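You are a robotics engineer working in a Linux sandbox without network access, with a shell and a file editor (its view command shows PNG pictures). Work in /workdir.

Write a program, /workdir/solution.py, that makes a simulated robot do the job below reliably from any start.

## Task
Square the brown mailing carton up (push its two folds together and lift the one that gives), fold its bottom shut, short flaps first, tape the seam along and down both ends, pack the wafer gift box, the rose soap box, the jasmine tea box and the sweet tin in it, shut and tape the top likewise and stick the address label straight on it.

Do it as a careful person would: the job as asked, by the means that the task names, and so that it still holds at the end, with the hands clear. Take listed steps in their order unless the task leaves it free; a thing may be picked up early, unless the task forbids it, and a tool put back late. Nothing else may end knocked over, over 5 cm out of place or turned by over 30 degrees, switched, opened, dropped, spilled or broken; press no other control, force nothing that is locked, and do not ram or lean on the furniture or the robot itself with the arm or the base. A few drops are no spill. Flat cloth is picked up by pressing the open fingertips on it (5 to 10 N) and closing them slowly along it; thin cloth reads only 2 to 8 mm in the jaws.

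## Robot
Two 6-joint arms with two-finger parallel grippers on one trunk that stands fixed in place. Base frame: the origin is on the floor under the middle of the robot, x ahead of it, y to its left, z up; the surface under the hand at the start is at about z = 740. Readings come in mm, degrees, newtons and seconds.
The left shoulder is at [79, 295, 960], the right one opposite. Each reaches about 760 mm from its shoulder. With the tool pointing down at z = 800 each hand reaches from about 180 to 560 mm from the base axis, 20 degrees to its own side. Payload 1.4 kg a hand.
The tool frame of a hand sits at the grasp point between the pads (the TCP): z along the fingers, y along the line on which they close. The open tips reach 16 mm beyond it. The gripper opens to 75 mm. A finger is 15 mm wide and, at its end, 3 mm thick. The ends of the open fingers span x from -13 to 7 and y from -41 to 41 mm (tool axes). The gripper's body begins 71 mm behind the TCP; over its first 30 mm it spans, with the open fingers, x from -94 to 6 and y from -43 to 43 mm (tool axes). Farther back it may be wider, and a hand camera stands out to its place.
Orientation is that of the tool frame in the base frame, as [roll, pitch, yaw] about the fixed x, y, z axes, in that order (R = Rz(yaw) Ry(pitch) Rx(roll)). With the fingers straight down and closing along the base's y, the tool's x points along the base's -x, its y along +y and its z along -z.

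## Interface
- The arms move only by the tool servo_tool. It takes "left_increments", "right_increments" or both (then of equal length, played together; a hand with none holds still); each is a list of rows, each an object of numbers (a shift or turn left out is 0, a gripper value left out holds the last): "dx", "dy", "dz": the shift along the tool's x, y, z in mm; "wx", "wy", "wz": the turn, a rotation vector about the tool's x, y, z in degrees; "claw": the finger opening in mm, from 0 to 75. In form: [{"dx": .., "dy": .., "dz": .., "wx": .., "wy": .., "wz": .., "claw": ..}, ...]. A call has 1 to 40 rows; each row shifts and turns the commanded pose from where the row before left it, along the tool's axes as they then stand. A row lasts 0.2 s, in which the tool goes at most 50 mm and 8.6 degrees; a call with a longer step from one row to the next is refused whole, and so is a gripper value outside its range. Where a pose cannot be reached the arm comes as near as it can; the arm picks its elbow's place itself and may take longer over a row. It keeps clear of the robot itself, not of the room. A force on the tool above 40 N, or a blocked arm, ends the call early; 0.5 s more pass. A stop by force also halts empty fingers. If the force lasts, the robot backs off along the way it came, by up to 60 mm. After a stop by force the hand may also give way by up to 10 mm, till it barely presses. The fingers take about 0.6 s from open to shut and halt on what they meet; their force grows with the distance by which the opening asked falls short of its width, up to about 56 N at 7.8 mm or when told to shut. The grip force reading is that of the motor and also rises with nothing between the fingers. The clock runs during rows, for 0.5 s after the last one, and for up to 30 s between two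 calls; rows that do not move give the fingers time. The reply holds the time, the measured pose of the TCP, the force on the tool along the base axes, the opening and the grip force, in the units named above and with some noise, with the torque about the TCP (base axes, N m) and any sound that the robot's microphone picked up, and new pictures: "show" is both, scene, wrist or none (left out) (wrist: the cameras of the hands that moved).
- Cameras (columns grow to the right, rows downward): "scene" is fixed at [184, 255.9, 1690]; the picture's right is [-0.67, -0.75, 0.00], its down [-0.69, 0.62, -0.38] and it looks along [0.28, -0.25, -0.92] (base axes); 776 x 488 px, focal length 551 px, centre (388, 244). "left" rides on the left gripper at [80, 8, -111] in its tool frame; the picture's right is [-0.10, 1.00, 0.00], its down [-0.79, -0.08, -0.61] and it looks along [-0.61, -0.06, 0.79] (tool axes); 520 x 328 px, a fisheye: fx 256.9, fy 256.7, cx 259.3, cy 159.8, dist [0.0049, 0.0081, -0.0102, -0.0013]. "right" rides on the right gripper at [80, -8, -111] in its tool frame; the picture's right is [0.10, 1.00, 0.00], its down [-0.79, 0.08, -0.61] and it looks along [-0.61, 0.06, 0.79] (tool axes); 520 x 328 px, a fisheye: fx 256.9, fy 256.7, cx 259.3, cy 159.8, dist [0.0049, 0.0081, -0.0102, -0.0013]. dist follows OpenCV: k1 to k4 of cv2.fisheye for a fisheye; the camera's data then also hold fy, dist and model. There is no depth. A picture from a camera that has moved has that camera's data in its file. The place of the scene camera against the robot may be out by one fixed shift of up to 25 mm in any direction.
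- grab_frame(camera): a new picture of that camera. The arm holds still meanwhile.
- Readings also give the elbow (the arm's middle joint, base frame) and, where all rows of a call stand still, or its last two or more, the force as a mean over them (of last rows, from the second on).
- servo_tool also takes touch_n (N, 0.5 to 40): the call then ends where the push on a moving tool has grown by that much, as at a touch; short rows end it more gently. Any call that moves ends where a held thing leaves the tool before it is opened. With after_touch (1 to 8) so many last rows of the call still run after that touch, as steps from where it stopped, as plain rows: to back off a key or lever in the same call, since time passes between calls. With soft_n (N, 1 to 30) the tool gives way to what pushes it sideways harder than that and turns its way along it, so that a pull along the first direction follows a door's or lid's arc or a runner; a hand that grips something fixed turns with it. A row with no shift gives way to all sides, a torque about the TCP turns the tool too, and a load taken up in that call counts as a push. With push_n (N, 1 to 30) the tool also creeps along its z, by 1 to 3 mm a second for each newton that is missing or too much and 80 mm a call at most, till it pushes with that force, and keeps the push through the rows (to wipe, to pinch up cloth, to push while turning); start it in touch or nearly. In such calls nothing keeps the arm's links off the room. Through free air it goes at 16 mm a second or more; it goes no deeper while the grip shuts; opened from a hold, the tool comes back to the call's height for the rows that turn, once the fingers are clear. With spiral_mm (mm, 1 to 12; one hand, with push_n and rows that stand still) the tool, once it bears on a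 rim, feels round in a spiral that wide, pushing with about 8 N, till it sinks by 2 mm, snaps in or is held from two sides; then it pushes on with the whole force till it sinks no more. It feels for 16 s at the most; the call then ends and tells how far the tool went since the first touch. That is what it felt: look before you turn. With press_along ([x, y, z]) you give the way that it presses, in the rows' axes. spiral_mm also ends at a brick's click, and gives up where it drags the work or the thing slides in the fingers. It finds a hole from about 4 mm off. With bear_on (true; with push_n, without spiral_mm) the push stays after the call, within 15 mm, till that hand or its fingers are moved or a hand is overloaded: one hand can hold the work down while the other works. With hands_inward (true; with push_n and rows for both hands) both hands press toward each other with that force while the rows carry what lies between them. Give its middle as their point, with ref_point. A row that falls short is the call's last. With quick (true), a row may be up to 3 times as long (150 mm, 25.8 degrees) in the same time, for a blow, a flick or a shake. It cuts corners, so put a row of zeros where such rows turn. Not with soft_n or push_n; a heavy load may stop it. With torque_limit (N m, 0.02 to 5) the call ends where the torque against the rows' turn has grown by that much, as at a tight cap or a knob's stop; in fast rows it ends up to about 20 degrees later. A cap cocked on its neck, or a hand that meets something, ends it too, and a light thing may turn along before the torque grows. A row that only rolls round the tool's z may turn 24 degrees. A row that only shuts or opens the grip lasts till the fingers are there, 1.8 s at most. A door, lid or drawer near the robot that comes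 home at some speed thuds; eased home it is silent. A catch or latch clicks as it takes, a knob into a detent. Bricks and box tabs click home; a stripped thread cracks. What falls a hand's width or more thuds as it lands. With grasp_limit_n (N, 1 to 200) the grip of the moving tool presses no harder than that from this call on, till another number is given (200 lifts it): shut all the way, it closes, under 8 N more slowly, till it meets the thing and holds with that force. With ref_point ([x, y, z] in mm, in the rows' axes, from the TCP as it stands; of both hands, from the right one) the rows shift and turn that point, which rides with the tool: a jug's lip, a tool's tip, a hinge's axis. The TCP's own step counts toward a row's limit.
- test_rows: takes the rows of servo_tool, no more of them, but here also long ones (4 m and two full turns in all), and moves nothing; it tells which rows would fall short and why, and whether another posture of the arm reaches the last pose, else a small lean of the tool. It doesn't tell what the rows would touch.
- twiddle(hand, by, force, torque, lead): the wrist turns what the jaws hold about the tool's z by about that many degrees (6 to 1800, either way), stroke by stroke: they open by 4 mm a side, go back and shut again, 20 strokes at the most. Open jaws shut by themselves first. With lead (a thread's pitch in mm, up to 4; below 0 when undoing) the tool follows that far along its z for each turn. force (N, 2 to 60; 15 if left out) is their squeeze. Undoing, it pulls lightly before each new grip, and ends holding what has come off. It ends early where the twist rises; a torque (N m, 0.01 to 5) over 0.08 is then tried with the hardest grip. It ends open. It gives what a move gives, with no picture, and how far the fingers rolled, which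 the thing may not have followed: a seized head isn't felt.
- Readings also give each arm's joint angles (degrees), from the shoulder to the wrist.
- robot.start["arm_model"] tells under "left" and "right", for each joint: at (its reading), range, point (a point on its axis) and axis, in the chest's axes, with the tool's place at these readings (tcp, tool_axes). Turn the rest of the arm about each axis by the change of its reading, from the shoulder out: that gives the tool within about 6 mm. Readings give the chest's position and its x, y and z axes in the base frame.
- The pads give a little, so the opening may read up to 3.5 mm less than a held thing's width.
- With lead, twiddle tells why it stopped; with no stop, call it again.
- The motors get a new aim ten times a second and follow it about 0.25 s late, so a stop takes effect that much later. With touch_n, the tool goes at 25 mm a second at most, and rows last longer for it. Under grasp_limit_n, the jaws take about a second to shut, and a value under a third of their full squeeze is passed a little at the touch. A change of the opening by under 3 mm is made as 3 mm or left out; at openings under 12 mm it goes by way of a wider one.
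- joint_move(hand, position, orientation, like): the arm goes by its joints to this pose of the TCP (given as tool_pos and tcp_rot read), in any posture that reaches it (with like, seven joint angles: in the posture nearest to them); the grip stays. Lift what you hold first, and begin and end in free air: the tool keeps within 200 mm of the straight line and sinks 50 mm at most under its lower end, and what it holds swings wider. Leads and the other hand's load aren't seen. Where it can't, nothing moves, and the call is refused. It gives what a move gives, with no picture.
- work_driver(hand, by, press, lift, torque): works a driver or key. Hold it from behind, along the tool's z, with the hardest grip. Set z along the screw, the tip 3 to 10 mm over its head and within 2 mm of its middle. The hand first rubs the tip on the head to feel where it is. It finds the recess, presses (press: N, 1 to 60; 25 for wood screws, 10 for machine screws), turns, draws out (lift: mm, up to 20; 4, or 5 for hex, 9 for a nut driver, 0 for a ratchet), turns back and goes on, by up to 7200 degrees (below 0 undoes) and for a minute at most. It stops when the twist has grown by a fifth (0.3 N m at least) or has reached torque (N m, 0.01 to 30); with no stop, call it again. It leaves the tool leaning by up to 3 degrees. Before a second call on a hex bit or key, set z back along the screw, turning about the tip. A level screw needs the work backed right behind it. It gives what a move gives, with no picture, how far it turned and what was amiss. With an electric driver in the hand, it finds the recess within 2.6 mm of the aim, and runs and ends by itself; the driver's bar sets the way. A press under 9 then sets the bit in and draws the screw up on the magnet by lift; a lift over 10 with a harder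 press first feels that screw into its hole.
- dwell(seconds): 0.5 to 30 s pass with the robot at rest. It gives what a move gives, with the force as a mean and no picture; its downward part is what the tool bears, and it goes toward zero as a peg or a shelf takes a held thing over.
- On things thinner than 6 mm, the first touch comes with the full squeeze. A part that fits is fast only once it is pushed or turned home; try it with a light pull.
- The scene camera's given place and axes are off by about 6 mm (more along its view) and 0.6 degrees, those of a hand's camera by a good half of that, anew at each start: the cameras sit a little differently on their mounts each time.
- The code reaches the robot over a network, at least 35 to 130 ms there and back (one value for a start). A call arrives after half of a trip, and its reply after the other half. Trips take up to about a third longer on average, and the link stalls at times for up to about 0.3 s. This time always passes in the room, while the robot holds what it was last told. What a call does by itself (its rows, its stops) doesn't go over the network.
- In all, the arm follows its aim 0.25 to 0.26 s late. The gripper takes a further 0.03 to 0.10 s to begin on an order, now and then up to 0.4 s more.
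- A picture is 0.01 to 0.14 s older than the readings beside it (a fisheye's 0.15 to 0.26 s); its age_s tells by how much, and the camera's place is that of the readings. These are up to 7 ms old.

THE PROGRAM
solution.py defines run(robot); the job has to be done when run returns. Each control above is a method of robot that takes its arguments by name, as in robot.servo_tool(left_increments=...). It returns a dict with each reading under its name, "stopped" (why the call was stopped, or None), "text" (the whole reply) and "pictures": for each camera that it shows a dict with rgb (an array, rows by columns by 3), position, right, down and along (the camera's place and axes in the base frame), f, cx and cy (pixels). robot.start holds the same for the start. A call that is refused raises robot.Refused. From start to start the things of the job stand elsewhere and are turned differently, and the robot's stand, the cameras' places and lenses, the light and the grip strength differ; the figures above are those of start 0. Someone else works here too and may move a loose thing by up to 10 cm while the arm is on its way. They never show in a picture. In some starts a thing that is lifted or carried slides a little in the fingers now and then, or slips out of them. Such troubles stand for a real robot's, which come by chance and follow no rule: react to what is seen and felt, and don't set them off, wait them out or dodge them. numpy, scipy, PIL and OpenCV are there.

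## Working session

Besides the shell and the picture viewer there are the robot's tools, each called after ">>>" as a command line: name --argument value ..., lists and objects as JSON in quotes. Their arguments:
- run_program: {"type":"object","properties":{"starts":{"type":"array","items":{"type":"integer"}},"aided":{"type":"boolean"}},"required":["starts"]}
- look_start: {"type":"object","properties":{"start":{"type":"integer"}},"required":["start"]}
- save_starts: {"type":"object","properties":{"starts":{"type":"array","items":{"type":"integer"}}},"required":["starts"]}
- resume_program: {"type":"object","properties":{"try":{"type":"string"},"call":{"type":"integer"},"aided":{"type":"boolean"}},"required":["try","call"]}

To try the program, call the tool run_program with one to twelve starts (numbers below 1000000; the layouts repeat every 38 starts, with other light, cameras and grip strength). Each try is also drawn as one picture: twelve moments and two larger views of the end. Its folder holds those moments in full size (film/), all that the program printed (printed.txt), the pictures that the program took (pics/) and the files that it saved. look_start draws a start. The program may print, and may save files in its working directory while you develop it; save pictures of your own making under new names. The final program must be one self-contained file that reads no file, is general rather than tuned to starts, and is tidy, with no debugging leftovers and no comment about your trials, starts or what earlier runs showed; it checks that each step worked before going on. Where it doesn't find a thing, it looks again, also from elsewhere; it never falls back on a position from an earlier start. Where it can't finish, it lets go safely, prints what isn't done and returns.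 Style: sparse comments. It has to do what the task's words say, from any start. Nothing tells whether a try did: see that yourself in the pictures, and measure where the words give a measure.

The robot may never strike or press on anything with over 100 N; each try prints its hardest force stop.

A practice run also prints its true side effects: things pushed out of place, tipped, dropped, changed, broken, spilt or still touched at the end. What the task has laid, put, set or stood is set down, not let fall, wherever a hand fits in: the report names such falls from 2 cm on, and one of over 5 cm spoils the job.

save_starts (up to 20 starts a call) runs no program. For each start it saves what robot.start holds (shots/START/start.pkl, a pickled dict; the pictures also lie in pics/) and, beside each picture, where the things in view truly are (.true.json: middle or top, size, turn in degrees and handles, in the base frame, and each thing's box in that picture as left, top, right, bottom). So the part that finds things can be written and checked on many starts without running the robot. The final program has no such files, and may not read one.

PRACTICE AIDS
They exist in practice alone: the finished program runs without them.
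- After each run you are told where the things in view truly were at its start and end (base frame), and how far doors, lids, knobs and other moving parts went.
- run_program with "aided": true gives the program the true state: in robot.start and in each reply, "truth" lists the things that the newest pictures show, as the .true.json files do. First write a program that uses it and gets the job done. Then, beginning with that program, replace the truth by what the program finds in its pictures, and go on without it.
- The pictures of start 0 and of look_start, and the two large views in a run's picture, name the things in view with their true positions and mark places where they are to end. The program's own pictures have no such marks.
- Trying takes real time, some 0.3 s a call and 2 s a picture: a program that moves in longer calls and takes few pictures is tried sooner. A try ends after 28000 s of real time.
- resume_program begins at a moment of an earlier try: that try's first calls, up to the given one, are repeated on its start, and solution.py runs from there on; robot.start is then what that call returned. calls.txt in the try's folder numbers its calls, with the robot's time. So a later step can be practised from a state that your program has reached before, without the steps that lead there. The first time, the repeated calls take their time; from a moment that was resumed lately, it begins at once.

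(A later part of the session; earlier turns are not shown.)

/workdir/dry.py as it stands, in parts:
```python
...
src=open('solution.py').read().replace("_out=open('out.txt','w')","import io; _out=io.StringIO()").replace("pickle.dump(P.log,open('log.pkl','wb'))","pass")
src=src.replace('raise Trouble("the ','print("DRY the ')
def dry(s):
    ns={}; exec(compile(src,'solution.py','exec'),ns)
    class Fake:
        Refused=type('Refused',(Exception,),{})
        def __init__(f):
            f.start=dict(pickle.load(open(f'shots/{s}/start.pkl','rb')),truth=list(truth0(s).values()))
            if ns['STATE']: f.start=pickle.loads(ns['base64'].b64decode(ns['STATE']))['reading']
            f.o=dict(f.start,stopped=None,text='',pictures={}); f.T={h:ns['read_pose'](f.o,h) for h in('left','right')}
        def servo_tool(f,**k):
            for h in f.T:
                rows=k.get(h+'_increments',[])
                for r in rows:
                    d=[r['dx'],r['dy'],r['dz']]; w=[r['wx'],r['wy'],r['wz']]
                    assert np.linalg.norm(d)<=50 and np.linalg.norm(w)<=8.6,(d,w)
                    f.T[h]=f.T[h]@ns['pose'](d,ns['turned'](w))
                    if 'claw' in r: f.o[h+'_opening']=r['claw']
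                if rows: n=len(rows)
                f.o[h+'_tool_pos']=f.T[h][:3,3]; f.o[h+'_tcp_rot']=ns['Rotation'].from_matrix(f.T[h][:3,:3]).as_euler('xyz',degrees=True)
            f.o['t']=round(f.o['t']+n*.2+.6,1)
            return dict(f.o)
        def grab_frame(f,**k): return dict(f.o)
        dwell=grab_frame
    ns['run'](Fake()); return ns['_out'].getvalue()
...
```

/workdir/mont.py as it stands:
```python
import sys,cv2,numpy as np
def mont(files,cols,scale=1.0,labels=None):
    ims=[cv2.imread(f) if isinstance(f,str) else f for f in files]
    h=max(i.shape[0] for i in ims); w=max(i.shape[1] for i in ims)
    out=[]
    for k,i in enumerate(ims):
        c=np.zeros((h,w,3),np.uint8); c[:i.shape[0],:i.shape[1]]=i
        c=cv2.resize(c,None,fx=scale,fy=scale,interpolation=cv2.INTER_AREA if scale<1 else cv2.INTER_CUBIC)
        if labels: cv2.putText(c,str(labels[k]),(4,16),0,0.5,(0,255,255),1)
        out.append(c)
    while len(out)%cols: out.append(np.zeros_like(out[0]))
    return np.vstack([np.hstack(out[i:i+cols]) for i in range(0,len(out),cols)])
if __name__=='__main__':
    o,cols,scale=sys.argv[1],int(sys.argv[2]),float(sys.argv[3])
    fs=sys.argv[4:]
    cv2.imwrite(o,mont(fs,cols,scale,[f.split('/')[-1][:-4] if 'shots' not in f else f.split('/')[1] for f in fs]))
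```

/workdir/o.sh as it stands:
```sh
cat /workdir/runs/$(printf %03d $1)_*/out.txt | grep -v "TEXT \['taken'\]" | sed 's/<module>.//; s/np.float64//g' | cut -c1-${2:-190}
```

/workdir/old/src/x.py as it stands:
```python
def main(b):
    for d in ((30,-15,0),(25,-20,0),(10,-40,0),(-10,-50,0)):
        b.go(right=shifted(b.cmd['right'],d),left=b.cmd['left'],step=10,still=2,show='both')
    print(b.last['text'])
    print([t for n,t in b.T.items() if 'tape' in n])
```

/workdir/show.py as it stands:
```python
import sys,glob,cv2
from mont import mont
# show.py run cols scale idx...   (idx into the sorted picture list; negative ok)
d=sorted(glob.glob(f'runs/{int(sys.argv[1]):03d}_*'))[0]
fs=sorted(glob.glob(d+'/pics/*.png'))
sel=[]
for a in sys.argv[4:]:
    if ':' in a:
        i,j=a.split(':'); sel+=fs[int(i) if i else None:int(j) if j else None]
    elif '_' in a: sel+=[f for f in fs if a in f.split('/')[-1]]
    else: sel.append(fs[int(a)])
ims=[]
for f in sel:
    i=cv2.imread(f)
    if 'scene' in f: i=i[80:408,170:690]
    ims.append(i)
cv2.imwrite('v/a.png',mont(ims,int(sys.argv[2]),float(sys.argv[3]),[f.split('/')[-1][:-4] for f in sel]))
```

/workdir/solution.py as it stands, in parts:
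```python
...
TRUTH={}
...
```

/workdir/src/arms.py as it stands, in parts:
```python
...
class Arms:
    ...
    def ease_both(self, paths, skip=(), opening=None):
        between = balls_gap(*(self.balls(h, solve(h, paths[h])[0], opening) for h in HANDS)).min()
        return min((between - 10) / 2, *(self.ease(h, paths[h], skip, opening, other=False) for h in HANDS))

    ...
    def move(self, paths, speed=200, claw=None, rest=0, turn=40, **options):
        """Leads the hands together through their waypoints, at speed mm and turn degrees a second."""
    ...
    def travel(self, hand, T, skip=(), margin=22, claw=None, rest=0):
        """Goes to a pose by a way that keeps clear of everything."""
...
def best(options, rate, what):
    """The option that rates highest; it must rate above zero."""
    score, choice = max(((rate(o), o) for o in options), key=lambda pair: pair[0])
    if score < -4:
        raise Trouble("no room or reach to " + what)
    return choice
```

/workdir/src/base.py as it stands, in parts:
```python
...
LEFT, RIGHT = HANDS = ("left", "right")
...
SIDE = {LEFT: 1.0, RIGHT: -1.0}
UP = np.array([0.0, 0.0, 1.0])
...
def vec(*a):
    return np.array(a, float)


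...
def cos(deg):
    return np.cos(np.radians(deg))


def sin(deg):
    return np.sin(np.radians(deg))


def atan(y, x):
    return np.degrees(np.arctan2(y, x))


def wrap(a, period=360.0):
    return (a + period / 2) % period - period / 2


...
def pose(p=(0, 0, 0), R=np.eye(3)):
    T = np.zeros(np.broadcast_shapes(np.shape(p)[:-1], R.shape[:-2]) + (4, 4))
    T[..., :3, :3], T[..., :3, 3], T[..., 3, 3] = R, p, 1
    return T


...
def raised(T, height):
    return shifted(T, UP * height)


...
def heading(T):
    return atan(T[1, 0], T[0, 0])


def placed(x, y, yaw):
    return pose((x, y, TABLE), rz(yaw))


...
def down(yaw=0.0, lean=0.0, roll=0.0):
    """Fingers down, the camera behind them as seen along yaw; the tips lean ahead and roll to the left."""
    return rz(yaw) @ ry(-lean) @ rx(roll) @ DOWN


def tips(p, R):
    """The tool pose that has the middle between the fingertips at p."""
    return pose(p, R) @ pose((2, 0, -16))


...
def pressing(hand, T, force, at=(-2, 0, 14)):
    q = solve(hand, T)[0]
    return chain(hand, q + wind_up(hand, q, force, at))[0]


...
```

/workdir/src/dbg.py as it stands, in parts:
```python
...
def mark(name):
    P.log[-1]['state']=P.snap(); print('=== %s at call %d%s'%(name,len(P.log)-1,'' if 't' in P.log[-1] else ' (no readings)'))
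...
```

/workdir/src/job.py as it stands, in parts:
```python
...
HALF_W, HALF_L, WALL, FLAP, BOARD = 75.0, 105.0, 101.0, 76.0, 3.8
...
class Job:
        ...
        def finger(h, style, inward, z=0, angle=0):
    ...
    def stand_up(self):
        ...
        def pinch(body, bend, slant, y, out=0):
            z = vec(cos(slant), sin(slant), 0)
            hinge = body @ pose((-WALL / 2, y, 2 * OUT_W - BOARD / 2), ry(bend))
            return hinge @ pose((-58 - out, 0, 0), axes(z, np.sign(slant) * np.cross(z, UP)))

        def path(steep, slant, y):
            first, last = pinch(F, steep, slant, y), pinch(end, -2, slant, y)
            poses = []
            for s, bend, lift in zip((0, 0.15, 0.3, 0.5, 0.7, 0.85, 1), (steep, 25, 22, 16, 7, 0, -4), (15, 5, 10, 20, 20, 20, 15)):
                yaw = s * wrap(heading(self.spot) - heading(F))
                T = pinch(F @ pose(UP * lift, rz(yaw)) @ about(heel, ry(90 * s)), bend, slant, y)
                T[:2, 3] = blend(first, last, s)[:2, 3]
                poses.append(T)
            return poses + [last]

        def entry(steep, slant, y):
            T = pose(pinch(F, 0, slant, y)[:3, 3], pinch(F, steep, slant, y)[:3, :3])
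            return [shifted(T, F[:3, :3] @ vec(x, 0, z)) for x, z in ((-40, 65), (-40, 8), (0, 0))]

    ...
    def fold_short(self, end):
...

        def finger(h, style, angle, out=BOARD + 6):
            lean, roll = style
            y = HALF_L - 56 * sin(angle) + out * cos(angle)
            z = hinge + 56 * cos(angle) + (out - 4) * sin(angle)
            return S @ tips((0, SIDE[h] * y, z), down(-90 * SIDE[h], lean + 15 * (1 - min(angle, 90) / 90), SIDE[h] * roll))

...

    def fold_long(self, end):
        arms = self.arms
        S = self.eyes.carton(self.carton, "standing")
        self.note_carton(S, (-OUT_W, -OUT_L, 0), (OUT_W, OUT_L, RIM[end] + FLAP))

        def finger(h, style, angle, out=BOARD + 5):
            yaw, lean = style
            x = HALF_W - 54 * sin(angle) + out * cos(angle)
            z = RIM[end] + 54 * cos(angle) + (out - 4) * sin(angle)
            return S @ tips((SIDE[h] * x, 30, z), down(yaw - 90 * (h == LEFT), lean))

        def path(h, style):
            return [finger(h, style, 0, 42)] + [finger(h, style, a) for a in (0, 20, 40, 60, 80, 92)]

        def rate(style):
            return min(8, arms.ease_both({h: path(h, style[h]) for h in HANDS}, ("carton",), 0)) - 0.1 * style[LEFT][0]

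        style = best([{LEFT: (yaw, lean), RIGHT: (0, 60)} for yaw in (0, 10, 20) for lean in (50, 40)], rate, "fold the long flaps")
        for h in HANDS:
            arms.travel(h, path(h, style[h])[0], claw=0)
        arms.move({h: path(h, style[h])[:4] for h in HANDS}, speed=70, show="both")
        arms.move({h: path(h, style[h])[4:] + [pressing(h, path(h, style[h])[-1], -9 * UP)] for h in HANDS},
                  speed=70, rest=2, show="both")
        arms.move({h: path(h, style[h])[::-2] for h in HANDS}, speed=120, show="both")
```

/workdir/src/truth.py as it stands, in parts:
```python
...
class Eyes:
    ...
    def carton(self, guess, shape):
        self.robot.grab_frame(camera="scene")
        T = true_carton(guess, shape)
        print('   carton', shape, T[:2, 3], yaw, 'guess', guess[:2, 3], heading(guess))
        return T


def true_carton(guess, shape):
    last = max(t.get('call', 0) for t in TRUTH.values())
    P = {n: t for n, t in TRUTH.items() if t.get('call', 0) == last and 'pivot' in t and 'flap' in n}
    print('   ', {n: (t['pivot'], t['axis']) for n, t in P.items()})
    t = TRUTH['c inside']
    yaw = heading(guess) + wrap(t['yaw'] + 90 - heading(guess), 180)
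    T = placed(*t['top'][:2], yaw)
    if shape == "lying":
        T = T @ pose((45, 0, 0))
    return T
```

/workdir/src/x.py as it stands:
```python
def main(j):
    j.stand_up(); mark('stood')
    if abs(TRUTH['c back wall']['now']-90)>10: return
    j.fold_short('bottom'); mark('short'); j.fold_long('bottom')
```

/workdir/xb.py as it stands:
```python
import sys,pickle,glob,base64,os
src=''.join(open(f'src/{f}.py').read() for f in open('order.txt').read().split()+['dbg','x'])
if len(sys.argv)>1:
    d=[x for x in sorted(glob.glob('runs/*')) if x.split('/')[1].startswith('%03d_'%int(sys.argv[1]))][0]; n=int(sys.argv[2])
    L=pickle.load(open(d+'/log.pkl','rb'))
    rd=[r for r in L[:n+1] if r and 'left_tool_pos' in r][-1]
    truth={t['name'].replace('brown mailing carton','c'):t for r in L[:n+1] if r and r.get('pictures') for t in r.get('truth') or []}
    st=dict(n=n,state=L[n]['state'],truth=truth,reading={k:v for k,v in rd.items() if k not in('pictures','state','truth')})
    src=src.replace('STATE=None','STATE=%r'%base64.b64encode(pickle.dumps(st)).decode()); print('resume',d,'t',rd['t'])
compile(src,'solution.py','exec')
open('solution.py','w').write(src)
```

```bash
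cd /workdir && python3 - <<'E'
s=open('src/truth.py').read()
s=s.replace("T[:2, 3], yaw, 'guess'","T[:2, 3], round(heading(T), 1), 'guess'")
a=s.index("def true_carton")
s=s[:a]+'''def true_carton(guess, shape):
    last = max(t.get('call', 0) for t in TRUTH.values())
    P = {n: t for n, t in TRUTH.items() if t.get('call', 0) == last and 'pivot' in t and 'flap' in n}
    C, Y = [], []
    for n, t in P.items():
        long = 'back' in n or 'front' in n
        a, p = vec(*t['axis']), vec(*t['pivot'])
        if shape == "lying":
            if long:
                out = np.cross(a, UP) * (1 if 'back' in n else -1)
                C.append(p - out * WALL / 2); Y.append(atan(a[1], a[0]) + 90)
        else:
            upper = p[2] > 830
            C.append(p + np.cross(a, UP) * (1 if upper else -1) * (77 if long else 107)); Y.append(atan(a[1], a[0]) + 90 * long)
    return placed(*np.mean(C, 0)[:2], heading(guess) + np.mean(wrap(vec(*Y) - heading(guess), 180))) if C else guess
'''
open('src/truth.py','w').write(s)
s=open('dry.py').read()
s=s.replace("def dry(s):","src=src.replace('T = true_carton(guess, shape)','T = guess')\ndef dry(s):")
open('dry.py','w').write(s)
E
python3 xb.py 27 17 && python3 dry.py 35 | tail -8
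```

```text
resume runs/027_start35 t 36.2
=== short at call 32
   carton standing [420. -70.] 20.0 guess [420. -70.] 20.0
   best fold the long flaps 4.0 {'left': (0, 50), 'right': (0, 60)} (6, 0.0s)
      ease left 34: spare 43 at 0 [-24  33  71  35 122  32]; robot 68 at [ 0 33]; other 999
      ease right 21: spare 31 at 0 [ 57 -27 143  10 121  20]; robot 43 at [ 6 24]; other 999
=== end at call 38

['#38 dry/fold_long r t 80.2 [285 -88 975] e [-1 -1 -3] F [ 2.   1.  -1.2] op 0.0']
```

>>> resume_program --try "027_start35" --call 17 --aided true

```text
start 35: the program ran to its end; ended at 55 s after 9 calls; force stops 0; side effects: none; picture: runs/030_start35/film.png
truly, at the start (base frame, mm): wafer gift box middle [528.0, 251.0, 757.0], turned 78.0 degrees; brown mailing carton inside top [383.0, 0.0, 818.0], turned -94.0 degrees; rose soap box middle [658.0, -63.0, 755.0], turned 145.0 degrees; jasmine tea box middle [656.0, 37.0, 759.0], turned -59.0 degrees; sweet tin middle [623.0, -199.0, 757.0], turned 97.0 degrees; address label middle [377.0, 256.0, 815.0], turned -94.0 degrees; brown mailing carton back bottom flap middle [328.0, -146.0, 751.0], turned to 0.0 degrees (shut 90.0, open 0.0); brown mailing carton back wall middle [416.0, -153.0, 751.0], turned to 178.0 degrees (shut 90.0, open 0.0); brown mailing carton front bottom flap middle [339.0, 3.0, 742.0], turned to 0.0 degrees (shut 90.0, open 0.0); brown mailing carton left bottom flap middle [345.0, 33.0, 748.0], turned to 0.0 degrees (shut 90.0, open 0.0); brown mailing carton left wall middle [430.0, 27.0, 748.0], turned to 2.0 degrees (shut 90.0, open 0.0); label feeder middle [403.0, 254.0, 777.0], turned -94.0 degrees; brown mailing carton back top flap middle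 [505.0, -160.0, 751.0], turned to 0.0 degrees (shut 90.0, open 0.0); brown mailing carton front top flap middle [516.0, -10.0, 742.0], turned to 0.0 degrees (shut 90.0, open 0.0); brown mailing carton left top flap middle [515.0, 20.0, 748.0], turned to 0.0 degrees (shut 90.0, open 0.0); red tape gun middle [411.0, -414.0, 769.0], turned 6.0 degrees
truly, at the end (base frame, mm): brown mailing carton middle [364.0, -53.0, 866.0], turned -69.0 degrees; wafer gift box middle [528.0, 251.0, 757.0], turned 78.0 degrees; brown mailing carton inside top [436.0, -26.0, 911.0], turned -69.0 degrees; rose soap box middle [658.0, -63.0, 755.0], turned 145.0 degrees; jasmine tea box middle [656.0, 37.0, 759.0], turned -59.0 degrees; sweet tin middle [623.0, -199.0, 757.0], turned 97.0 degrees; address label middle [377.0, 256.0, 815.0], turned -94.0 degrees; brown mailing carton back bottom flap middle [522.0, -47.0, 955.0], turned to -7.4 degrees (shut 90.0, open 0.0); brown mailing carton right bottom flap middle [478.0, -151.0, 951.0], turned to -0.0 degrees (shut 90.0, open 0.0); brown mailing carton left bottom flap middle [404.0, 49.0, 951.0], turned to 0.0 degrees (shut 90.0, open 0.0); brown mailing carton front bottom flap middle [365.0, -53.0, 955.0], turned to 1.2 degrees (shut 90.0, open 0.0); brown mailing carton back wall middle [518.0, -48.0, 866.0], turned to 109.7 degrees (shut 90.0, open 0.0); brown mailing carton right wall middle [479.0, -151.0, 866.0], turned to 70.3 degrees (shut 90.0, open 0.0); brown mailing carton left wall middle [404.0, 49.0, 866.0], turned to 70.3 degrees (shut 90.0, open 0.0); brown mailing carton back top flap middle [518.0, -48.0, 778.0], turned to -0.1 degrees (shut 90.0, open 0.0); red tape gun middle [411.0, -414.0, 769.0], turned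 6.0 degrees
truly, parts that move: brown mailing carton back bottom flap turns from 90 (shut) to 0 (open) degrees: 0 at the start, -27.4 to 1 on the way, -7.4 at the end; brown mailing carton back wall turns from 90 (shut) to 0 (open) degrees: 178 at the start, 90.7 to 178 on the way, 109.7 at the end; brown mailing carton front bottom flap turns from 90 (shut) to 0 (open) degrees: 0 at the start, 0 to 1.2 on the way, 1.2 at the end; brown mailing carton left bottom flap turns from 90 (shut) to 0 (open) degrees: 0 at the start, 0 to 0 on the way, 0 at the end; brown mailing carton left wall turns from 90 (shut) to 0 (open) degrees: 2 at the start, 2 to 89.3 on the way, 70.3 at the end; brown mailing carton back top flap turns from 90 (shut) to 0 (open) degrees: 0 at the start, -0.1 to 0 on the way, -0.1 at the end; brown mailing carton front top flap turns from 90 (shut) to 0 (open) degrees: 0 at the start, 0 to 0 on the way, 0 at the end; brown mailing carton left top flap turns from 90 (shut) to 0 (open) degrees: 0 at the start, 0 to 1.3 on the way, 1.3 at the end
```

```bash
cd /workdir && ./o.sh 30 | sed 's/red tape.*//'
```

```text
    T bbf=0 btf=0 bw=90 fbf=0 lw=89 rbf=0 rtf=0 rw=89 c [424 -50 742] -93.0 0; c inside [379 -48 818] -93.0 ;
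#18 park/travel r t 38.3 [ 292 -430  961] e [2 0 1] F [ 2.5 -0.6  0.8] op 44.2
    T bbf=0 bw=90 lbf=0 lw=89 rbf=0 rtf=0 rw=89 c [424 -50 742] -93.0 0; c inside [379 -48 818] -93.0 ; 
   carton lying [423.5 -52.5] -2.9 guess [423. -73.] -4.0
   best stand the carton up 8.9 ('left', 35, -45.0, 0) (54, 0.1s)
      ease left 10: spare 24 at 1 [-68   7 149 -42  76  57]; robot 20 at [ 1 18]; other 999
#20 stand_up/travel l t 43.2 [274 -44 962] e [-1  1  1] F [0.2 1.4 0.4] op 60.2
#21 stand_up l t 45.5 [313 -49 900] e [-2 -2  4] F [-0.5  1.7 -1.5] op 60.2
    T bbf=1 btf=0 bw=92 fbf=0 lbf=0 ltf=1 lw=87 rbf=0 rw=87 c [441 -51 742] -94.0 0; c inside [396 -48 818] -94.0 ;
#22 stand_up/grip l t 46.8 [326 -65 944] e [ 11 -18  48] F [-0.5 -0.5  3.4] op 3.1
    T bbf=-27 btf=0 bw=101 fbf=1 lbf=0 lw=78 rbf=0 rw=78 c [445 -50 745] -93.0 2; c inside [401 -45 822] -93.0 ; 
#23 stand_up l t 51.3 [ 510  -48 1030] e [19 -3 41] F [-1.2  1.1  3.3] op 2.5
#24 stand_up l t 52.5 [ 516  -50 1026] e [26 -6 51] F [2.  0.3 6.2] op 2.8
    T bbf=-6 btf=0 bw=113 fbf=1 lbf=0 lw=66 rbf=0 rtf=0 rw=66 c [398 -44 860] -69.0 75; c inside [455 -19 923] -69.0 ;
#25 stand_up/grip l t 53.8 [494 -43 978] e [4 2 3] F [-0.8  0.9  1.2] op 54.6
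#26 stand_up l t 55.2 [ 490  -43 1014] e [ 1  2 -3] F [-1.6  1.  -1.3] op 54.6
=== stood at call 26
=== end at call 26
```

```bash
cd /workdir
python3 - <<'E'
s=open('src/job.py').read()
s=s.replace('''            for s, bend, lift in zip((0, 0.15, 0.3, 0.5, 0.7, 0.85, 1), (steep, 25, 22, 16, 7, 0, -4), (15, 5, 10, 20, 20, 20, 15)):
''','''            for s, lift in zip((0, 0.15, 0.3, 0.5, 0.7, 0.85, 1), (15, 15, 20, 30, 35, 35, 35)):
                bend = max(steep - 90 * s, 3)
''')
s=s.replace("pinch(end, -2, slant, y)","pinch(end, 0, slant, y)")
s=s.replace("((-40, 65), (-40, 8), (0, 0))","((-40, 70), (-40, 16), (-3, 12))")
open('src/job.py','w').write(s)
s=open('src/truth.py').read()
s=s.replace("; Y.append(atan(a[1], a[0]) + 90 * long)","; Y += [atan(a[1], a[0]) + 90 * long] * (100 if long else 1)")
open('src/truth.py','w').write(s)
E
sed -i 's/>10: return/>25: return/' src/x.py; python3 xb.py 27 17 && python3 dry.py 35 | head -8
```

```text
resume runs/027_start35 t 36.2
   carton lying [423. -73.] -4.0 guess [423. -73.] -4.0
   best stand the carton up 9.0 ('left', 35, -45.0, 0) (54, 0.1s)
      ease left 13: spare 14 at 9 [-32  41  48  52 117  26]; robot 25 at [ 1 16]; other 999
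DRY the flap is not in the fingers
=== stood at call 26
   carton standing [420. -70.] 20.0 guess [420. -70.] 20.0
   best fold the short flaps 8.0 (35, 0) (8, 0.0s)
      ease left 37: spare 53 at 5 [-38  21  92  33 108  26]; robot 73 at [ 7 33]; other 999
```

>>> resume_program --try "027_start35" --call 17 --aided true

```text
start 35: the program ran to its end; ended at 82 s after 21 calls; force stops 0; side effects: parcel left bottom is still touched; picture: runs/031_start35/film.png
truly, at the start (base frame, mm): wafer gift box middle [528.0, 251.0, 757.0], turned 78.0 degrees; brown mailing carton inside top [383.0, 0.0, 818.0], turned -94.0 degrees; rose soap box middle [658.0, -63.0, 755.0], turned 145.0 degrees; jasmine tea box middle [656.0, 37.0, 759.0], turned -59.0 degrees; sweet tin middle [623.0, -199.0, 757.0], turned 97.0 degrees; address label middle [377.0, 256.0, 815.0], turned -94.0 degrees; brown mailing carton back bottom flap middle [328.0, -146.0, 751.0], turned to 0.0 degrees (shut 90.0, open 0.0); brown mailing carton back wall middle [416.0, -153.0, 751.0], turned to 178.0 degrees (shut 90.0, open 0.0); brown mailing carton front bottom flap middle [339.0, 3.0, 742.0], turned to 0.0 degrees (shut 90.0, open 0.0); brown mailing carton left bottom flap middle [345.0, 33.0, 748.0], turned to 0.0 degrees (shut 90.0, open 0.0); brown mailing carton left wall middle [430.0, 27.0, 748.0], turned to 2.0 degrees (shut 90.0, open 0.0); label feeder middle [403.0, 254.0, 777.0], turned -94.0 degrees; brown mailing carton back top flap middle [505.0, -160.0, 751.0], turned to 0.0 degrees (shut 90.0, open 0.0); brown mailing carton front top flap middle [516.0, -10.0, 742.0], turned to 0.0 degrees (shut 90.0, open 0.0); brown mailing carton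 left top flap middle [515.0, 20.0, 748.0], turned to 0.0 degrees (shut 90.0, open 0.0); red tape gun middle [411.0, -414.0, 769.0], turned 6.0 degrees
truly, at the end (base frame, mm): brown mailing carton middle [382.0, -43.0, 866.0], turned -34.0 degrees; wafer gift box middle [528.0, 251.0, 757.0], turned 78.0 degrees; brown mailing carton inside top [425.0, 20.0, 912.0], turned -34.0 degrees; rose soap box middle [659.0, -62.0, 755.0], turned 144.0 degrees; jasmine tea box middle [656.0, 37.0, 759.0], turned -59.0 degrees; sweet tin middle [623.0, -199.0, 757.0], turned 97.0 degrees; address label middle [377.0, 256.0, 815.0], turned -94.0 degrees; brown mailing carton left bottom flap middle [369.0, 32.0, 952.0], turned to 1.5 degrees (shut 90.0, open 0.0); brown mailing carton front bottom flap middle [381.0, -45.0, 955.0], turned to -0.6 degrees (shut 90.0, open 0.0); brown mailing carton left wall middle [369.0, 34.0, 867.0], turned to 45.3 degrees (shut 90.0, open 0.0); brown mailing carton back bottom flap middle [534.0, -7.0, 957.0], turned to -9.6 degrees (shut 90.0, open 0.0); brown mailing carton back wall middle [531.0, -11.0, 868.0], turned to 134.7 degrees (shut 90.0, open 0.0); brown mailing carton left top flap middle [370.0, 35.0, 783.0], turned to 0.6 degrees (shut 90.0, open 0.0); brown mailing carton right bottom flap middle [543.0, -88.0, 952.0], turned to 1.3 degrees (shut 90.0, open 0.0); brown mailing carton front top flap middle [383.0, -42.0, 778.0], turned to 0.1 degrees (shut 90.0, open 0.0); brown mailing carton right wall middle [544.0, -87.0, 867.0], turned to 45.3 degrees (shut 90.0, open 0.0)
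truly, parts that move: brown mailing carton back bottom flap turns from 90 (shut) to 0 (open) degrees: 0 at the start, -29.9 to 0 on the way, -9.6 at the end; brown mailing carton back wall turns from 90 (shut) to 0 (open) degrees: 178 at the start, 90.7 to 178 on the way, 134.7 at the end; brown mailing carton front bottom flap turns from 90 (shut) to 0 (open) degrees: 0 at the start, -2.5 to 1 on the way, -0.6 at the end; brown mailing carton left bottom flap turns from 90 (shut) to 0 (open) degrees: 0 at the start, 0 to 3.5 on the way, 1.5 at the end; brown mailing carton left wall turns from 90 (shut) to 0 (open) degrees: 2 at the start, 2 to 89.3 on the way, 45.3 at the end; brown mailing carton back top flap turns from 90 (shut) to 0 (open) degrees: 0 at the start, -0.3 to 0 on the way, -0.2 at the end; brown mailing carton front top flap turns from 90 (shut) to 0 (open) degrees: 0 at the start, -0.7 to 0.6 on the way, 0.1 at the end; brown mailing carton left top flap turns from 90 (shut) to 0 (open) degrees: 0 at the start, 0 to 1.3 on the way, 0.6 at the end
```

```bash
cd /workdir && ./o.sh 31 | sed 's/c inside.*//'
```

```text
    T bbf=0 btf=0 bw=90 fbf=0 lw=89 rbf=0 rtf=0 rw=89 c [424 -50 742] -93.0 0; 
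#18 park/travel r t 38.3 [ 292 -430  961] e [2 0 1] F [ 2.5 -0.6  0.8] op 44.2
    T bbf=0 bw=90 lbf=0 lw=89 rbf=0 rtf=0 rw=89 c [424 -50 742] -93.0 0; 
   carton lying [423.5 -52.5] -2.9 guess [423. -73.] -4.0
   best stand the carton up 9.0 ('left', 35, -45.0, 0) (54, 0.1s)
      ease left 12: spare 14 at 9 [-32  41  48  52 117  26]; robot 25 at [ 1 16]; other 999
#20 stand_up/travel l t 43.1 [275 -44 968] e [0 1 2] F [0.9 0.  1.3] op 60.2
#21 stand_up l t 45.2 [311 -46 908] e [-1  1  0] F [-0.8  1.   0.3] op 60.2
    T bbf=0 btf=0 bw=90 fbf=0 lbf=0 ltf=1 lw=89 rbf=0 rw=89 c [424 -50 742] -93.0 0; 
#22 stand_up/grip l t 46.5 [320 -61 946] e [  8 -14  38] F [-0.9 -0.7  3.1] op 2.8
    T bbf=-29 btf=0 bw=99 fbf=1 lbf=0 lw=80 rbf=0 rw=80 c [426 -48 745] -93.0 2; 
#23 stand_up l t 50.9 [ 494  -43 1011] e [1 1 1] F [-7.   2.9 -3.2] op 2.5
#24 stand_up l t 52.8 [502 -48 990] e [10 -4 15] F [2.9 0.  3.6] op 2.5
    T bbf=-2 btf=0 bw=104 fbf=1 lbf=0 lw=75 rbf=0 rtf=0 rw=75 c [353 -74 868] -67.0 90; 
#25 stand_up/grip l t 54.1 [495 -43 978] e [3 0 3] F [ 1.6 -0.5  0.9] op 54.6
#26 stand_up l t 55.5 [ 490  -45 1014] e [ 1  0 -3] F [ 2.8 -2.3  0.8] op 54.6
=== stood at call 26
    T bbf=-8 btf=0 bw=104 fbf=1 lbf=0 lw=75 rbf=0 rw=75 c [351 -74 866] -68.0 90; 
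   carton standing [427.9 -65.9] 22.1 guess [420. -70.] 20.0
   best fold the short flaps 8.0 (35, 0) (8, 0.0s)
      ease left 37: spare 53 at 5 [-37  21  92  33 107  24]; robot 73 at [ 7 33]; other 999
   best fold the short flaps 4.8 (30, 16) (8, 0.0s)
      ease right 9: spare 9 at 0 [   0   30   70   78   42 -104]; robot 70 at [ 0 33]; other 999
#28 fold_short/travel r t 59.9 [ 481 -205  979] e [ 1 -1  0] F [-2.5  0.  -1. ] op 30.2
#29 fold_short/travel l t 62.2 [376  73 981] e [4 2 3] F [ 4.1 -0.2  1.8] op 29.7
#30 fold_short l t 64.6 [398   6 958] e [-2  4  1] F [-4.   4.   0.1] op 29.7
#30 fold_short r t 64.6 [ 456 -141  958] e [ 5 -7  0] F [ 3.1 -0.3  0.2] op 30.2
    T bbf=-8 bw=142 fbf=-1 lbf=3 ltf=1 lw=37 rbf=4 rtf=0 rw=37 c [349 -82 866] -27.0 90; 
#31 fold_short l t 67.3 [407 -11 906] e [  6 -11  18] F [ 1.  -0.   4.5] op 29.7
#31 fold_short r t 67.3 [ 465 -124  915] e [15  8 27] F [-0.4 -1.6  7.1] op 30.5
    T bbf=-11 bw=165 fbf=-2 lbf=3 ltf=0 lw=14 rbf=4 rtf=0 rw=14 c [354 -79 866] -11.0 90; 
#32 fold_short l t 69.8 [364  89 976] e [-1 -2 -2] F [ 2.3 -1.4  1.2] op 29.7
#32 fold_short r t 69.8 [ 487 -223  978] e [ 1 -1 -1] F [-5.1  1.4 -2.2] op 30.2
    T bbf=-11 bw=131 fbf=-1 ftf=0 lbf=1 lw=48 rbf=1 rtf=0 rw=48 c [ 376 -143  866] -9.0 90; 
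=== short at call 32
    T bbf=-11 bw=131 fbf=-1 ftf=0 lbf=1 lw=48 rbf=1 rtf=0 rw=48 c [ 376 -143  866] -9.0 90; 
   carton standing [433.5 -79.1] 80.4 guess [427.9 -65.9] 22.131149863368947
   best fold the long flaps 4.0 {'left': (0, 50), 'right': (0, 60)} (6, 0.0s)
      ease left 32: spare 54 at 6 [-54  22  98  18  57 -32]; robot 63 at [ 6 24]; other 999
      ease right 27: spare 27 at 0 [ -4   5 110  55  30 -80]; robot 78 at [ 6 33]; other 999
#34 fold_long/travel l t 72.2 [410  46 979] e [-1  3 -1] F [0.4 0.6 1. ] op 0.0
#35 fold_long/travel r t 73.7 [ 384 -205  975] e [ 2 -1 -3] F [ 2.3 -0.8  1. ] op 0.0
#36 fold_long l t 75.9 [402 -20 974] e [4 5 4] F [0.5 2.7 1.6] op 0.0
#36 fold_long r t 75.9 [ 394 -139  970] e [ 1 -4  2] F [-1.8 -1.9 -0.1] op 0.0
    T bbf=-7 bw=146 fbf=1 ftf=0 lbf=0 ltf=0 lw=33 rbf=1 rw=33 c [ 364 -118  866] -7.0 90; 
#37 fold_long l t 79.0 [377 -37 900] e [ 11 -11  22] F [0.3 0.5 4.5] op 0.0
#37 fold_long r t 79.0 [ 379 -126  892] e [3 1 4] F [-1.3 -1.3  1.2] op 0.0
    T bbf=-9 btf=0 bw=161 fbf=0 ftf=0 lbf=1 ltf=0 lw=18 rw=18 c [ 369 -104  866] -6.0 87; 
#38 fold_long l t 81.7 [410  44 978] e [ 0  1 -2] F [ 1.7 -2.7  1.7] op 0.0
#38 fold_long r t 81.7 [ 381 -204  977] e [-1  1  0] F [-1.4  0.8  0.2] op 0.0
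    T bbf=-9 bw=134 fbf=0 ftf=0 lbf=1 ltf=0 lw=45 rbf=1 rw=45 c [382 -43 866] -34.0 89; 
=== end at call 38
```

```bash
cd /workdir
python3 - <<'E'
s=open('src/job.py').read()
a=s.index("        def finger(h, style, angle, out=BOARD + 6):"); b=s.index("    def fold_long")
s=s[:a]+'''        def finger(h, lean, angle, opening, frame=self.spot, r=50):
            roll = np.interp(angle, (0, 45), (0, 20))
            out = BOARD / 2 + np.interp(opening, (0, 8), (0, BOARD / 2))
            at = (-28, SIDE[h] * (HALF_L + BOARD / 2 - r * sin(angle) + out * cos(angle)), hinge + r * cos(angle) + out * sin(angle))
            return frame @ tips(at, down(0, lean, -SIDE[h] * roll)) @ pose((0, -SIDE[h] * opening / 2, 0))

        def path(h, lean):
            return [raised(finger(h, lean + 20, 0, 0), 40)] + [finger(h, lean, a, 30) for a in (0, 30, 60, 90, 135)]

        lean = best((10, 15, 20, 25, 30), lambda l: min(6, arms.ease_both(
            {h: path(h, l) for h in HANDS}, ("carton",), 30)), "fold the short flaps")
        for h in (RIGHT, LEFT):
            arms.travel(h, raised(finger(h, lean + 20, 0, 0, S), 44), claw=70)
        arms.move({h: finger(h, lean, 0, 0, S) for h in HANDS}, speed=100)
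        arms.move(dict(arms.aim), claw=0, show="both")
        arms.move({h: finger(h, lean, 0, 0) for h in HANDS}, speed=70, rest=1, show="both")
        mark("pinched")
        arms.move({h: finger(h, lean, 0, 20) for h in HANDS}, claw=30, rest=2, show="scene")

        def folding(h, angle, force):
            return pressing(h, finger(h, lean, angle, 30), force * (self.spot[:3, :3] @ vec(0, -SIDE[h] * cos(angle), -sin(angle))))

        for a, n in ((8, 4), (18, 8), (35, 9), (60, 8), (90, 7), (115, 7), (135, 7)):
            arms.move({h: folding(h, a, n) for h in HANDS}, speed=70, rest=2, show="scene")
        arms.move({h: [finger(h, lean, 100, 30), raised(finger(h, lean + 20, 60, 30), 80)] for h in HANDS}, speed=120, show="both")

'''+s[b:]
open('src/job.py','w').write(s)
E
cat > src/x.py <<'E'
def main(j):
    j.spot=placed(410,-60,15)
    j.fold_short('bottom'); mark('short')
E
python3 xb.py 31 26 && python3 dry.py 35 | head -18
```

```text
resume runs/031_start35 t 55.5
   carton standing [420. -70.] 20.0 guess [420. -70.] 20.0
   best fold the short flaps 6.0 10 (5, 0.0s)
      ease left 8: spare 8 at 1 [-41  30  65  78  81 -56]; robot 70 at [ 1 33]; other 999
      ease right 16: spare 16 at 1 [21 22 77 70 91  6]; robot 73 at [ 5 33]; other 999
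=== pinched at call 32
=== short at call 41
=== end at call 41

['#41 dry/fold_short r t 78.1 [ 389 -126 1040] e [3 0 2] F [ 1.  -0.1  1.2] op 30.0']
```

>>> resume_program --try "031_start35" --call 26 --aided true

```text
start 35: the program ran to its end; ended at 81 s after 15 calls; force stops 0; side effects: none; picture: runs/032_start35/film.png
truly, at the start (base frame, mm): wafer gift box middle [528.0, 251.0, 757.0], turned 78.0 degrees; brown mailing carton inside top [383.0, 0.0, 818.0], turned -94.0 degrees; rose soap box middle [658.0, -63.0, 755.0], turned 145.0 degrees; jasmine tea box middle [656.0, 37.0, 759.0], turned -59.0 degrees; sweet tin middle [623.0, -199.0, 757.0], turned 97.0 degrees; address label middle [377.0, 256.0, 815.0], turned -94.0 degrees; brown mailing carton back bottom flap middle [328.0, -146.0, 751.0], turned to 0.0 degrees (shut 90.0, open 0.0); brown mailing carton back wall middle [416.0, -153.0, 751.0], turned to 178.0 degrees (shut 90.0, open 0.0); brown mailing carton front bottom flap middle [339.0, 3.0, 742.0], turned to 0.0 degrees (shut 90.0, open 0.0); brown mailing carton left bottom flap middle [345.0, 33.0, 748.0], turned to 0.0 degrees (shut 90.0, open 0.0); brown mailing carton left wall middle [430.0, 27.0, 748.0], turned to 2.0 degrees (shut 90.0, open 0.0); label feeder middle [403.0, 254.0, 777.0], turned -94.0 degrees; brown mailing carton back top flap middle [505.0, -160.0, 751.0], turned to 0.0 degrees (shut 90.0, open 0.0); brown mailing carton front top flap middle [516.0, -10.0, 742.0], turned to 0.0 degrees (shut 90.0, open 0.0); brown mailing carton left top flap middle [515.0, 20.0, 748.0], turned to 0.0 degrees (shut 90.0, open 0.0); red tape gun middle [411.0, -414.0, 769.0], turned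 6.0 degrees
truly, at the end (base frame, mm): brown mailing carton middle [335.0, -79.0, 866.0], turned -73.0 degrees; wafer gift box middle [528.0, 251.0, 757.0], turned 78.0 degrees; brown mailing carton inside top [408.0, -56.0, 911.0], turned -73.0 degrees; rose soap box middle [658.0, -63.0, 755.0], turned 145.0 degrees; jasmine tea box middle [656.0, 37.0, 759.0], turned -59.0 degrees; sweet tin middle [623.0, -199.0, 757.0], turned 97.0 degrees; address label middle [377.0, 256.0, 815.0], turned -94.0 degrees; brown mailing carton front bottom flap middle [334.0, -79.0, 955.0], turned to -1.4 degrees (shut 90.0, open 0.0); brown mailing carton left bottom flap middle [387.0, 7.0, 918.0], turned to 82.8 degrees (shut 90.0, open 0.0); brown mailing carton right bottom flap middle [431.0, -125.0, 921.0], turned to 78.6 degrees (shut 90.0, open 0.0); brown mailing carton back bottom flap middle [489.0, -37.0, 955.0], turned to -9.0 degrees (shut 90.0, open 0.0); brown mailing carton left wall middle [377.0, 43.0, 866.0], turned to 87.9 degrees (shut 90.0, open 0.0); brown mailing carton right wall middle [441.0, -161.0, 866.0], turned to 87.9 degrees (shut 90.0, open 0.0); brown mailing carton back wall middle [483.0, -38.0, 866.0], turned to 92.1 degrees (shut 90.0, open 0.0); brown mailing carton left top flap middle [378.0, 43.0, 782.0], turned to 1.2 degrees (shut 90.0, open 0.0); brown mailing carton front top flap middle [335.0, -79.0, 778.0], turned to 0.7 degrees (shut 90.0, open 0.0)
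truly, parts that move: brown mailing carton back bottom flap turns from 90 (shut) to 0 (open) degrees: 0 at the start, -29.9 to 0 on the way, -9 at the end; brown mailing carton back wall turns from 90 (shut) to 0 (open) degrees: 178 at the start, 89.1 to 178 on the way, 92.1 at the end; brown mailing carton front bottom flap turns from 90 (shut) to 0 (open) degrees: 0 at the start, -1.4 to 1 on the way, -1.4 at the end; brown mailing carton left bottom flap turns from 90 (shut) to 0 (open) degrees: 0 at the start, 0 to 148.7 on the way, 82.8 at the end; brown mailing carton left wall turns from 90 (shut) to 0 (open) degrees: 2 at the start, 2 to 90.9 on the way, 87.9 at the end; brown mailing carton back top flap turns from 90 (shut) to 0 (open) degrees: 0 at the start, 0 to 0 on the way, -0 at the end; brown mailing carton front top flap turns from 90 (shut) to 0 (open) degrees: 0 at the start, 0 to 3.6 on the way, 0.7 at the end; brown mailing carton left top flap turns from 90 (shut) to 0 (open) degrees: 0 at the start, 0 to 1.3 on the way, 1.2 at the end
```

```bash
cd /workdir && ./o.sh 32 | sed 's/c inside.*//'
```

```text
    T bbf=-8 btf=0 bw=104 fbf=1 lbf=0 lw=75 rbf=0 rw=75 c [351 -74 866] -68.0 90; 
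   carton standing [427.9 -65.9] 22.1 guess [420. -70.] 20.0
   best fold the short flaps 6.0 10 (5, 0.0s)
      ease left 8: spare 8 at 1 [-41  30  65  78  81 -56]; robot 70 at [ 1 33]; other 999
      ease right 16: spare 16 at 1 [21 22 77 70 91  6]; robot 73 at [ 5 33]; other 999
#28 fold_short/travel r t 57.9 [ 435 -180 1020] e [1 1 0] F [-0.7 -0.7 -0.8] op 70.3
#29 fold_short/travel l t 61.6 [ 353   22 1023] e [1 1 3] F [-1.9  4.4 -2.6] op 69.7
#30 fold_short l t 62.9 [355  22 979] e [-2  0  0] F [-2.6  1.3 -1.6] op 69.7
#30 fold_short r t 62.9 [ 439 -179  980] e [0 0 1] F [-4.  -1.5 -2.7] op 70.3
#31 fold_short l t 64.1 [357  19 980] e [ 1 -3  2] F [-0.1 -0.3  0.3] op 2.5
#31 fold_short r t 64.1 [ 439 -176  980] e [0 3 1] F [-1.2 -0.1 -0.1] op 2.8
    T bbf=-8 bw=89 fbf=1 lbf=0 ltf=1 lw=90 rbf=0 rtf=0 rw=90 c [357 -94 868] -66.0 90; 
#32 fold_short l t 65.6 [353  31 978] e [ 3 -6  0] F [ 0.7 -2.8  2.1] op 2.5
#32 fold_short r t 65.6 [ 410 -171  980] e [3 3 1] F [ 3.  -0.2  1.7] op 2.5
    T bbf=-8 bw=89 fbf=1 lbf=0 ltf=1 lw=90 rbf=0 rtf=0 rw=90 c [339 -81 866] -73.0 90; 
=== pinched at call 32
#33 fold_short l t 66.9 [352  29 980] e [0 0 2] F [-2.2  2.2 -1.6] op 29.7
#33 fold_short r t 66.9 [ 407 -165  980] e [2 0 1] F [-0.9 -0.7 -0.2] op 29.7
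    T bbf=-8 bw=89 fbf=1 lbf=0 ltf=1 lw=90 rbf=0 rtf=0 rw=90 c [339 -81 866] -73.0 90; 
#34 fold_short l t 68.5 [359  11 982] e [-5 16 -2] F [-0.8  2.4  1.6] op 29.7
#34 fold_short r t 68.5 [ 401 -151  979] e [  4 -14  -1] F [ 0.1 -3.5 -0.5] op 29.7
    T bbf=-8 bw=91 fbf=1 lbf=7 ltf=1 lw=88 rbf=7 rtf=0 rw=88 c [338 -80 867] -73.0 90; 
#35 fold_short l t 70.0 [362  -1 981] e [-9 30 -5] F [-0.4  3.8  1.8] op 30.0
#35 fold_short r t 70.0 [ 397 -140  977] e [ 10 -25  -1] F [ 2.8 -4.6  1.2] op 30.2
    T bbf=-8 bw=93 fbf=1 lbf=21 ltf=1 lw=86 rbf=23 rtf=0 rw=86 c [338 -80 866] -73.0 90; 
#36 fold_short l t 71.3 [364 -12 976] e [-4 19  2] F [1.9 1.1 4.9] op 29.7
#36 fold_short r t 71.3 [ 394 -132  972] e [ 12 -21   3] F [ 1.5 -4.2  2.2] op 30.0
    T bbf=-8 bw=93 fbf=0 lbf=41 ltf=1 lw=86 rbf=38 rtf=0 rw=86 c [338 -80 866] -73.0 90; 
#37 fold_short l t 73.0 [366 -19 965] e [ 5  0 22] F [-0.1  2.8  6.4] op 30.0
#37 fold_short r t 73.0 [ 392 -121  958] e [ 9 -6 11] F [ 0.6 -1.5  4.5] op 29.7
    T bbf=-8 bw=93 fbf=0 lbf=58 ltf=1 lw=86 rbf=62 rtf=0 rw=86 c [338 -80 866] -73.0 90; 
#38 fold_short l t 74.6 [368 -24 931] e [ 15 -19  22] F [ 2.3 -2.6  4.5] op 29.4
#38 fold_short r t 74.6 [ 390 -117  931] e [ 5  8 13] F [0.1 0.9 3.9] op 29.4
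    T bbf=-9 bw=92 fbf=-1 ftf=1 lbf=104 ltf=1 lw=87 rbf=96 rw=87 c [337 -80 866] -73.0 90; 
#39 fold_short l t 76.3 [361  -7 902] e [ 17 -21  18] F [ 1.3 -1.9  3.1] op 29.4
#39 fold_short r t 76.3 [ 390 -127  908] e [ 1 13 12] F [-0.1  2.3  3.8] op 29.4
    T bbf=-9 bw=92 fbf=-1 lbf=148 ltf=1 lw=87 rbf=127 rtf=0 rw=87 c [335 -81 866] -73.0 90; 
#40 fold_short l t 77.8 [360  -6 902] e [ 22 -36  32] F [ 2.4 -5.6  7.9] op 29.1
#40 fold_short r t 77.8 [ 393 -138  896] e [-2 18 14] F [-1.3  3.5  5. ] op 29.1
    T bw=92 fbf=-1 ftf=3 lbf=148 ltf=1 lw=87 rbf=147 rtf=0 rw=87 c [335 -81 866] -73.0 90; 
#41 fold_short l t 80.3 [ 359  -14 1035] e [ 2  1 -3] F [ 3.  -3.2  2. ] op 29.7
#41 fold_short r t 80.3 [ 386 -126 1036] e [ 0  0 -2] F [-1.1  1.  -0.6] op 29.7
    T bbf=-9 bw=92 fbf=-1 ftf=0 lbf=82 ltf=1 lw=87 rbf=78 rw=87 c [335 -79 866] -73.0 90; 
=== short at call 41
=== end at call 41
```

```bash
cd /workdir
cat > src/x.py <<'E'
def main(j):
    j.fold_long('bottom'); mark('long')
E
python3 xb.py 32 41 && python3 dry.py 35 | head -18
```

```text
resume runs/032_start35 t 80.3
   carton standing [427.9 -65.9] 22.1 guess [427.9 -65.9] 22.131149863368947
   best fold the long flaps 4.0 {'left': (0, 50), 'right': (0, 60)} (6, 0.0s)
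      ease left 34: spare 44 at 0 [-24  32  72  34 121  31]; robot 69 at [ 0 33]; other 999
      ease right 24: spare 30 at 0 [ 53 -27 143   8 117  17]; robot 49 at [ 0 24]; other 999
=== long at call 47
=== end at call 47

['#47 dry/fold_long r t 93.1 [293 -89 977] e [-1 -1 -1] F [-1.1  1.  -0.6] op 0.0']
```

>>> resume_program --try "032_start35" --call 41 --aided true

```text
start 35: the program ran to its end; ended at 94 s after 6 calls; force stops 0; side effects: none; picture: runs/033_start35/film.png
truly, at the start (base frame, mm): wafer gift box middle [528.0, 251.0, 757.0], turned 78.0 degrees; brown mailing carton inside top [383.0, 0.0, 818.0], turned -94.0 degrees; rose soap box middle [658.0, -63.0, 755.0], turned 145.0 degrees; jasmine tea box middle [656.0, 37.0, 759.0], turned -59.0 degrees; sweet tin middle [623.0, -199.0, 757.0], turned 97.0 degrees; address label middle [377.0, 256.0, 815.0], turned -94.0 degrees; brown mailing carton back bottom flap middle [328.0, -146.0, 751.0], turned to 0.0 degrees (shut 90.0, open 0.0); brown mailing carton back wall middle [416.0, -153.0, 751.0], turned to 178.0 degrees (shut 90.0, open 0.0); brown mailing carton front bottom flap middle [339.0, 3.0, 742.0], turned to 0.0 degrees (shut 90.0, open 0.0); brown mailing carton left bottom flap middle [345.0, 33.0, 748.0], turned to 0.0 degrees (shut 90.0, open 0.0); brown mailing carton left wall middle [430.0, 27.0, 748.0], turned to 2.0 degrees (shut 90.0, open 0.0); label feeder middle [403.0, 254.0, 777.0], turned -94.0 degrees; brown mailing carton back top flap middle [505.0, -160.0, 751.0], turned to 0.0 degrees (shut 90.0, open 0.0); brown mailing carton front top flap middle [516.0, -10.0, 742.0], turned to 0.0 degrees (shut 90.0, open 0.0);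 brown mailing carton left top flap middle [515.0, 20.0, 748.0], turned to 0.0 degrees (shut 90.0, open 0.0); red tape gun middle [411.0, -414.0, 769.0], turned 6.0 degrees
truly, at the end (base frame, mm): brown mailing carton middle [367.0, -109.0, 866.0], turned -57.0 degrees; wafer gift box middle [528.0, 251.0, 757.0], turned 78.0 degrees; brown mailing carton inside top [431.0, -67.0, 911.0], turned -57.0 degrees; rose soap box middle [658.0, -63.0, 755.0], turned 145.0 degrees; jasmine tea box middle [656.0, 37.0, 759.0], turned -59.0 degrees; sweet tin middle [623.0, -199.0, 757.0], turned 97.0 degrees; address label middle [377.0, 256.0, 815.0], turned -94.0 degrees; brown mailing carton back bottom flap middle [494.0, -30.0, 955.0], turned to 5.0 degrees (shut 90.0, open 0.0); brown mailing carton front bottom flap middle [368.0, -109.0, 955.0], turned to 1.3 degrees (shut 90.0, open 0.0); brown mailing carton back wall middle [497.0, -28.0, 866.0], turned to 91.5 degrees (shut 90.0, open 0.0); brown mailing carton left bottom flap middle [393.0, -11.0, 918.0], turned to 82.5 degrees (shut 90.0, open 0.0); brown mailing carton right bottom flap middle [471.0, -126.0, 921.0], turned to 78.5 degrees (shut 90.0, open 0.0); brown mailing carton left wall middle [373.0, 21.0, 866.0], turned to 88.5 degrees (shut 90.0, open 0.0); brown mailing carton back top flap middle [497.0, -28.0, 778.0], turned to 0.4 degrees (shut 90.0, open 0.0); brown mailing carton front top flap middle [367.0, -109.0, 778.0], turned to 0.3 degrees (shut 90.0, open 0.0); brown mailing carton left top flap middle [374.0, 20.0, 782.0], turned to 1.2 degrees (shut 90.0, open 0.0)
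truly, parts that move: brown mailing carton back bottom flap turns from 90 (shut) to 0 (open) degrees: 0 at the start, -9 to 22 on the way, 5 at the end; brown mailing carton back wall turns from 90 (shut) to 0 (open) degrees: 178 at the start, 89.1 to 178 on the way, 91.5 at the end; brown mailing carton front bottom flap turns from 90 (shut) to 0 (open) degrees: 0 at the start, -1.4 to 5.4 on the way, 1.3 at the end; brown mailing carton left bottom flap turns from 90 (shut) to 0 (open) degrees: 0 at the start, 0 to 148.7 on the way, 82.5 at the end; brown mailing carton left wall turns from 90 (shut) to 0 (open) degrees: 2 at the start, 2 to 90.9 on the way, 88.5 at the end; brown mailing carton back top flap turns from 90 (shut) to 0 (open) degrees: 0 at the start, 0 to 1.2 on the way, 0.4 at the end; brown mailing carton front top flap turns from 90 (shut) to 0 (open) degrees: 0 at the start, -13.7 to 3.6 on the way, 0.3 at the end; brown mailing carton left top flap turns from 90 (shut) to 0 (open) degrees: 0 at the start, 0 to 1.3 on the way, 1.2 at the end
```

```bash
cd /workdir && ./o.sh 33 | sed 's/c inside.*//'; python3 show.py 33 3 0.8 -6:
```

```text
    T bbf=-9 bw=92 fbf=-1 ftf=0 lbf=82 ltf=1 lw=87 rbf=78 rw=87 c [335 -79 866] -73.0 90; 
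    T bbf=-9 bw=92 fbf=-1 ftf=0 lbf=82 ltf=1 lw=87 rbf=78 rw=87 c [335 -79 866] -73.0 90; 
   carton standing [408.2 -58.4] 17.5 guess [427.9 -65.9] 22.131149863368947
   best fold the long flaps 4.0 {'left': (0, 50), 'right': (0, 60)} (6, 0.0s)
      ease left 35: spare 46 at 0 [-24  31  73  36 124  35]; robot 69 at [ 0 33]; other 999
      ease right 15: spare 34 at 0 [ 63 -23 140  13 128  27]; robot 30 at [ 6 24]; other 999
#43 fold_long/travel l t 83.7 [507  18 981] e [0 0 1] F [-0.8  1.   0.8] op 0.0
#44 fold_long/travel r t 85.7 [275 -71 978] e [ 2 -2  1] F [1.6 1.3 1.6] op 0.0
#45 fold_long l t 87.9 [468   8 984] e [28 10 13] F [5.7 1.7 3.4] op 0.0
#45 fold_long r t 87.9 [328 -64 947] e [-12 -16 -21] F [-4.6 -4.1 -0.4] op 0.0
    T bbf=14 btf=1 bw=90 fbf=5 ftf=0 lbf=82 ltf=1 lw=89 rbf=78 c [ 372 -106  866] -57.0 90; 
#46 fold_long l t 91.2 [484  12 980] e [ 98  -6 103] F [ 9.6  5.1 15.1] op 0.0
#46 fold_long r t 91.2 [354 -60 918] e [22 10 47] F [-10.4  -7.   16.8] op 0.0
    T bbf=22 bw=89 fbf=1 ftf=-13 lbf=83 ltf=1 lw=90 rbf=80 rw=90 c [ 403 -100  865] -56.0 90; 
#47 fold_long l t 93.9 [506  18 980] e [0 0 1] F [-4.4  0.9 -1.1] op 0.0
#47 fold_long r t 93.9 [275 -67 979] e [2 2 1] F [ 1.7  0.3 -0.8] op 0.0
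    T bbf=5 btf=0 bw=91 fbf=1 ftf=0 lbf=82 ltf=1 lw=88 rbf=78 c [ 367 -109  866] -57.0 90; 
=== long at call 47
=== end at call 47
```

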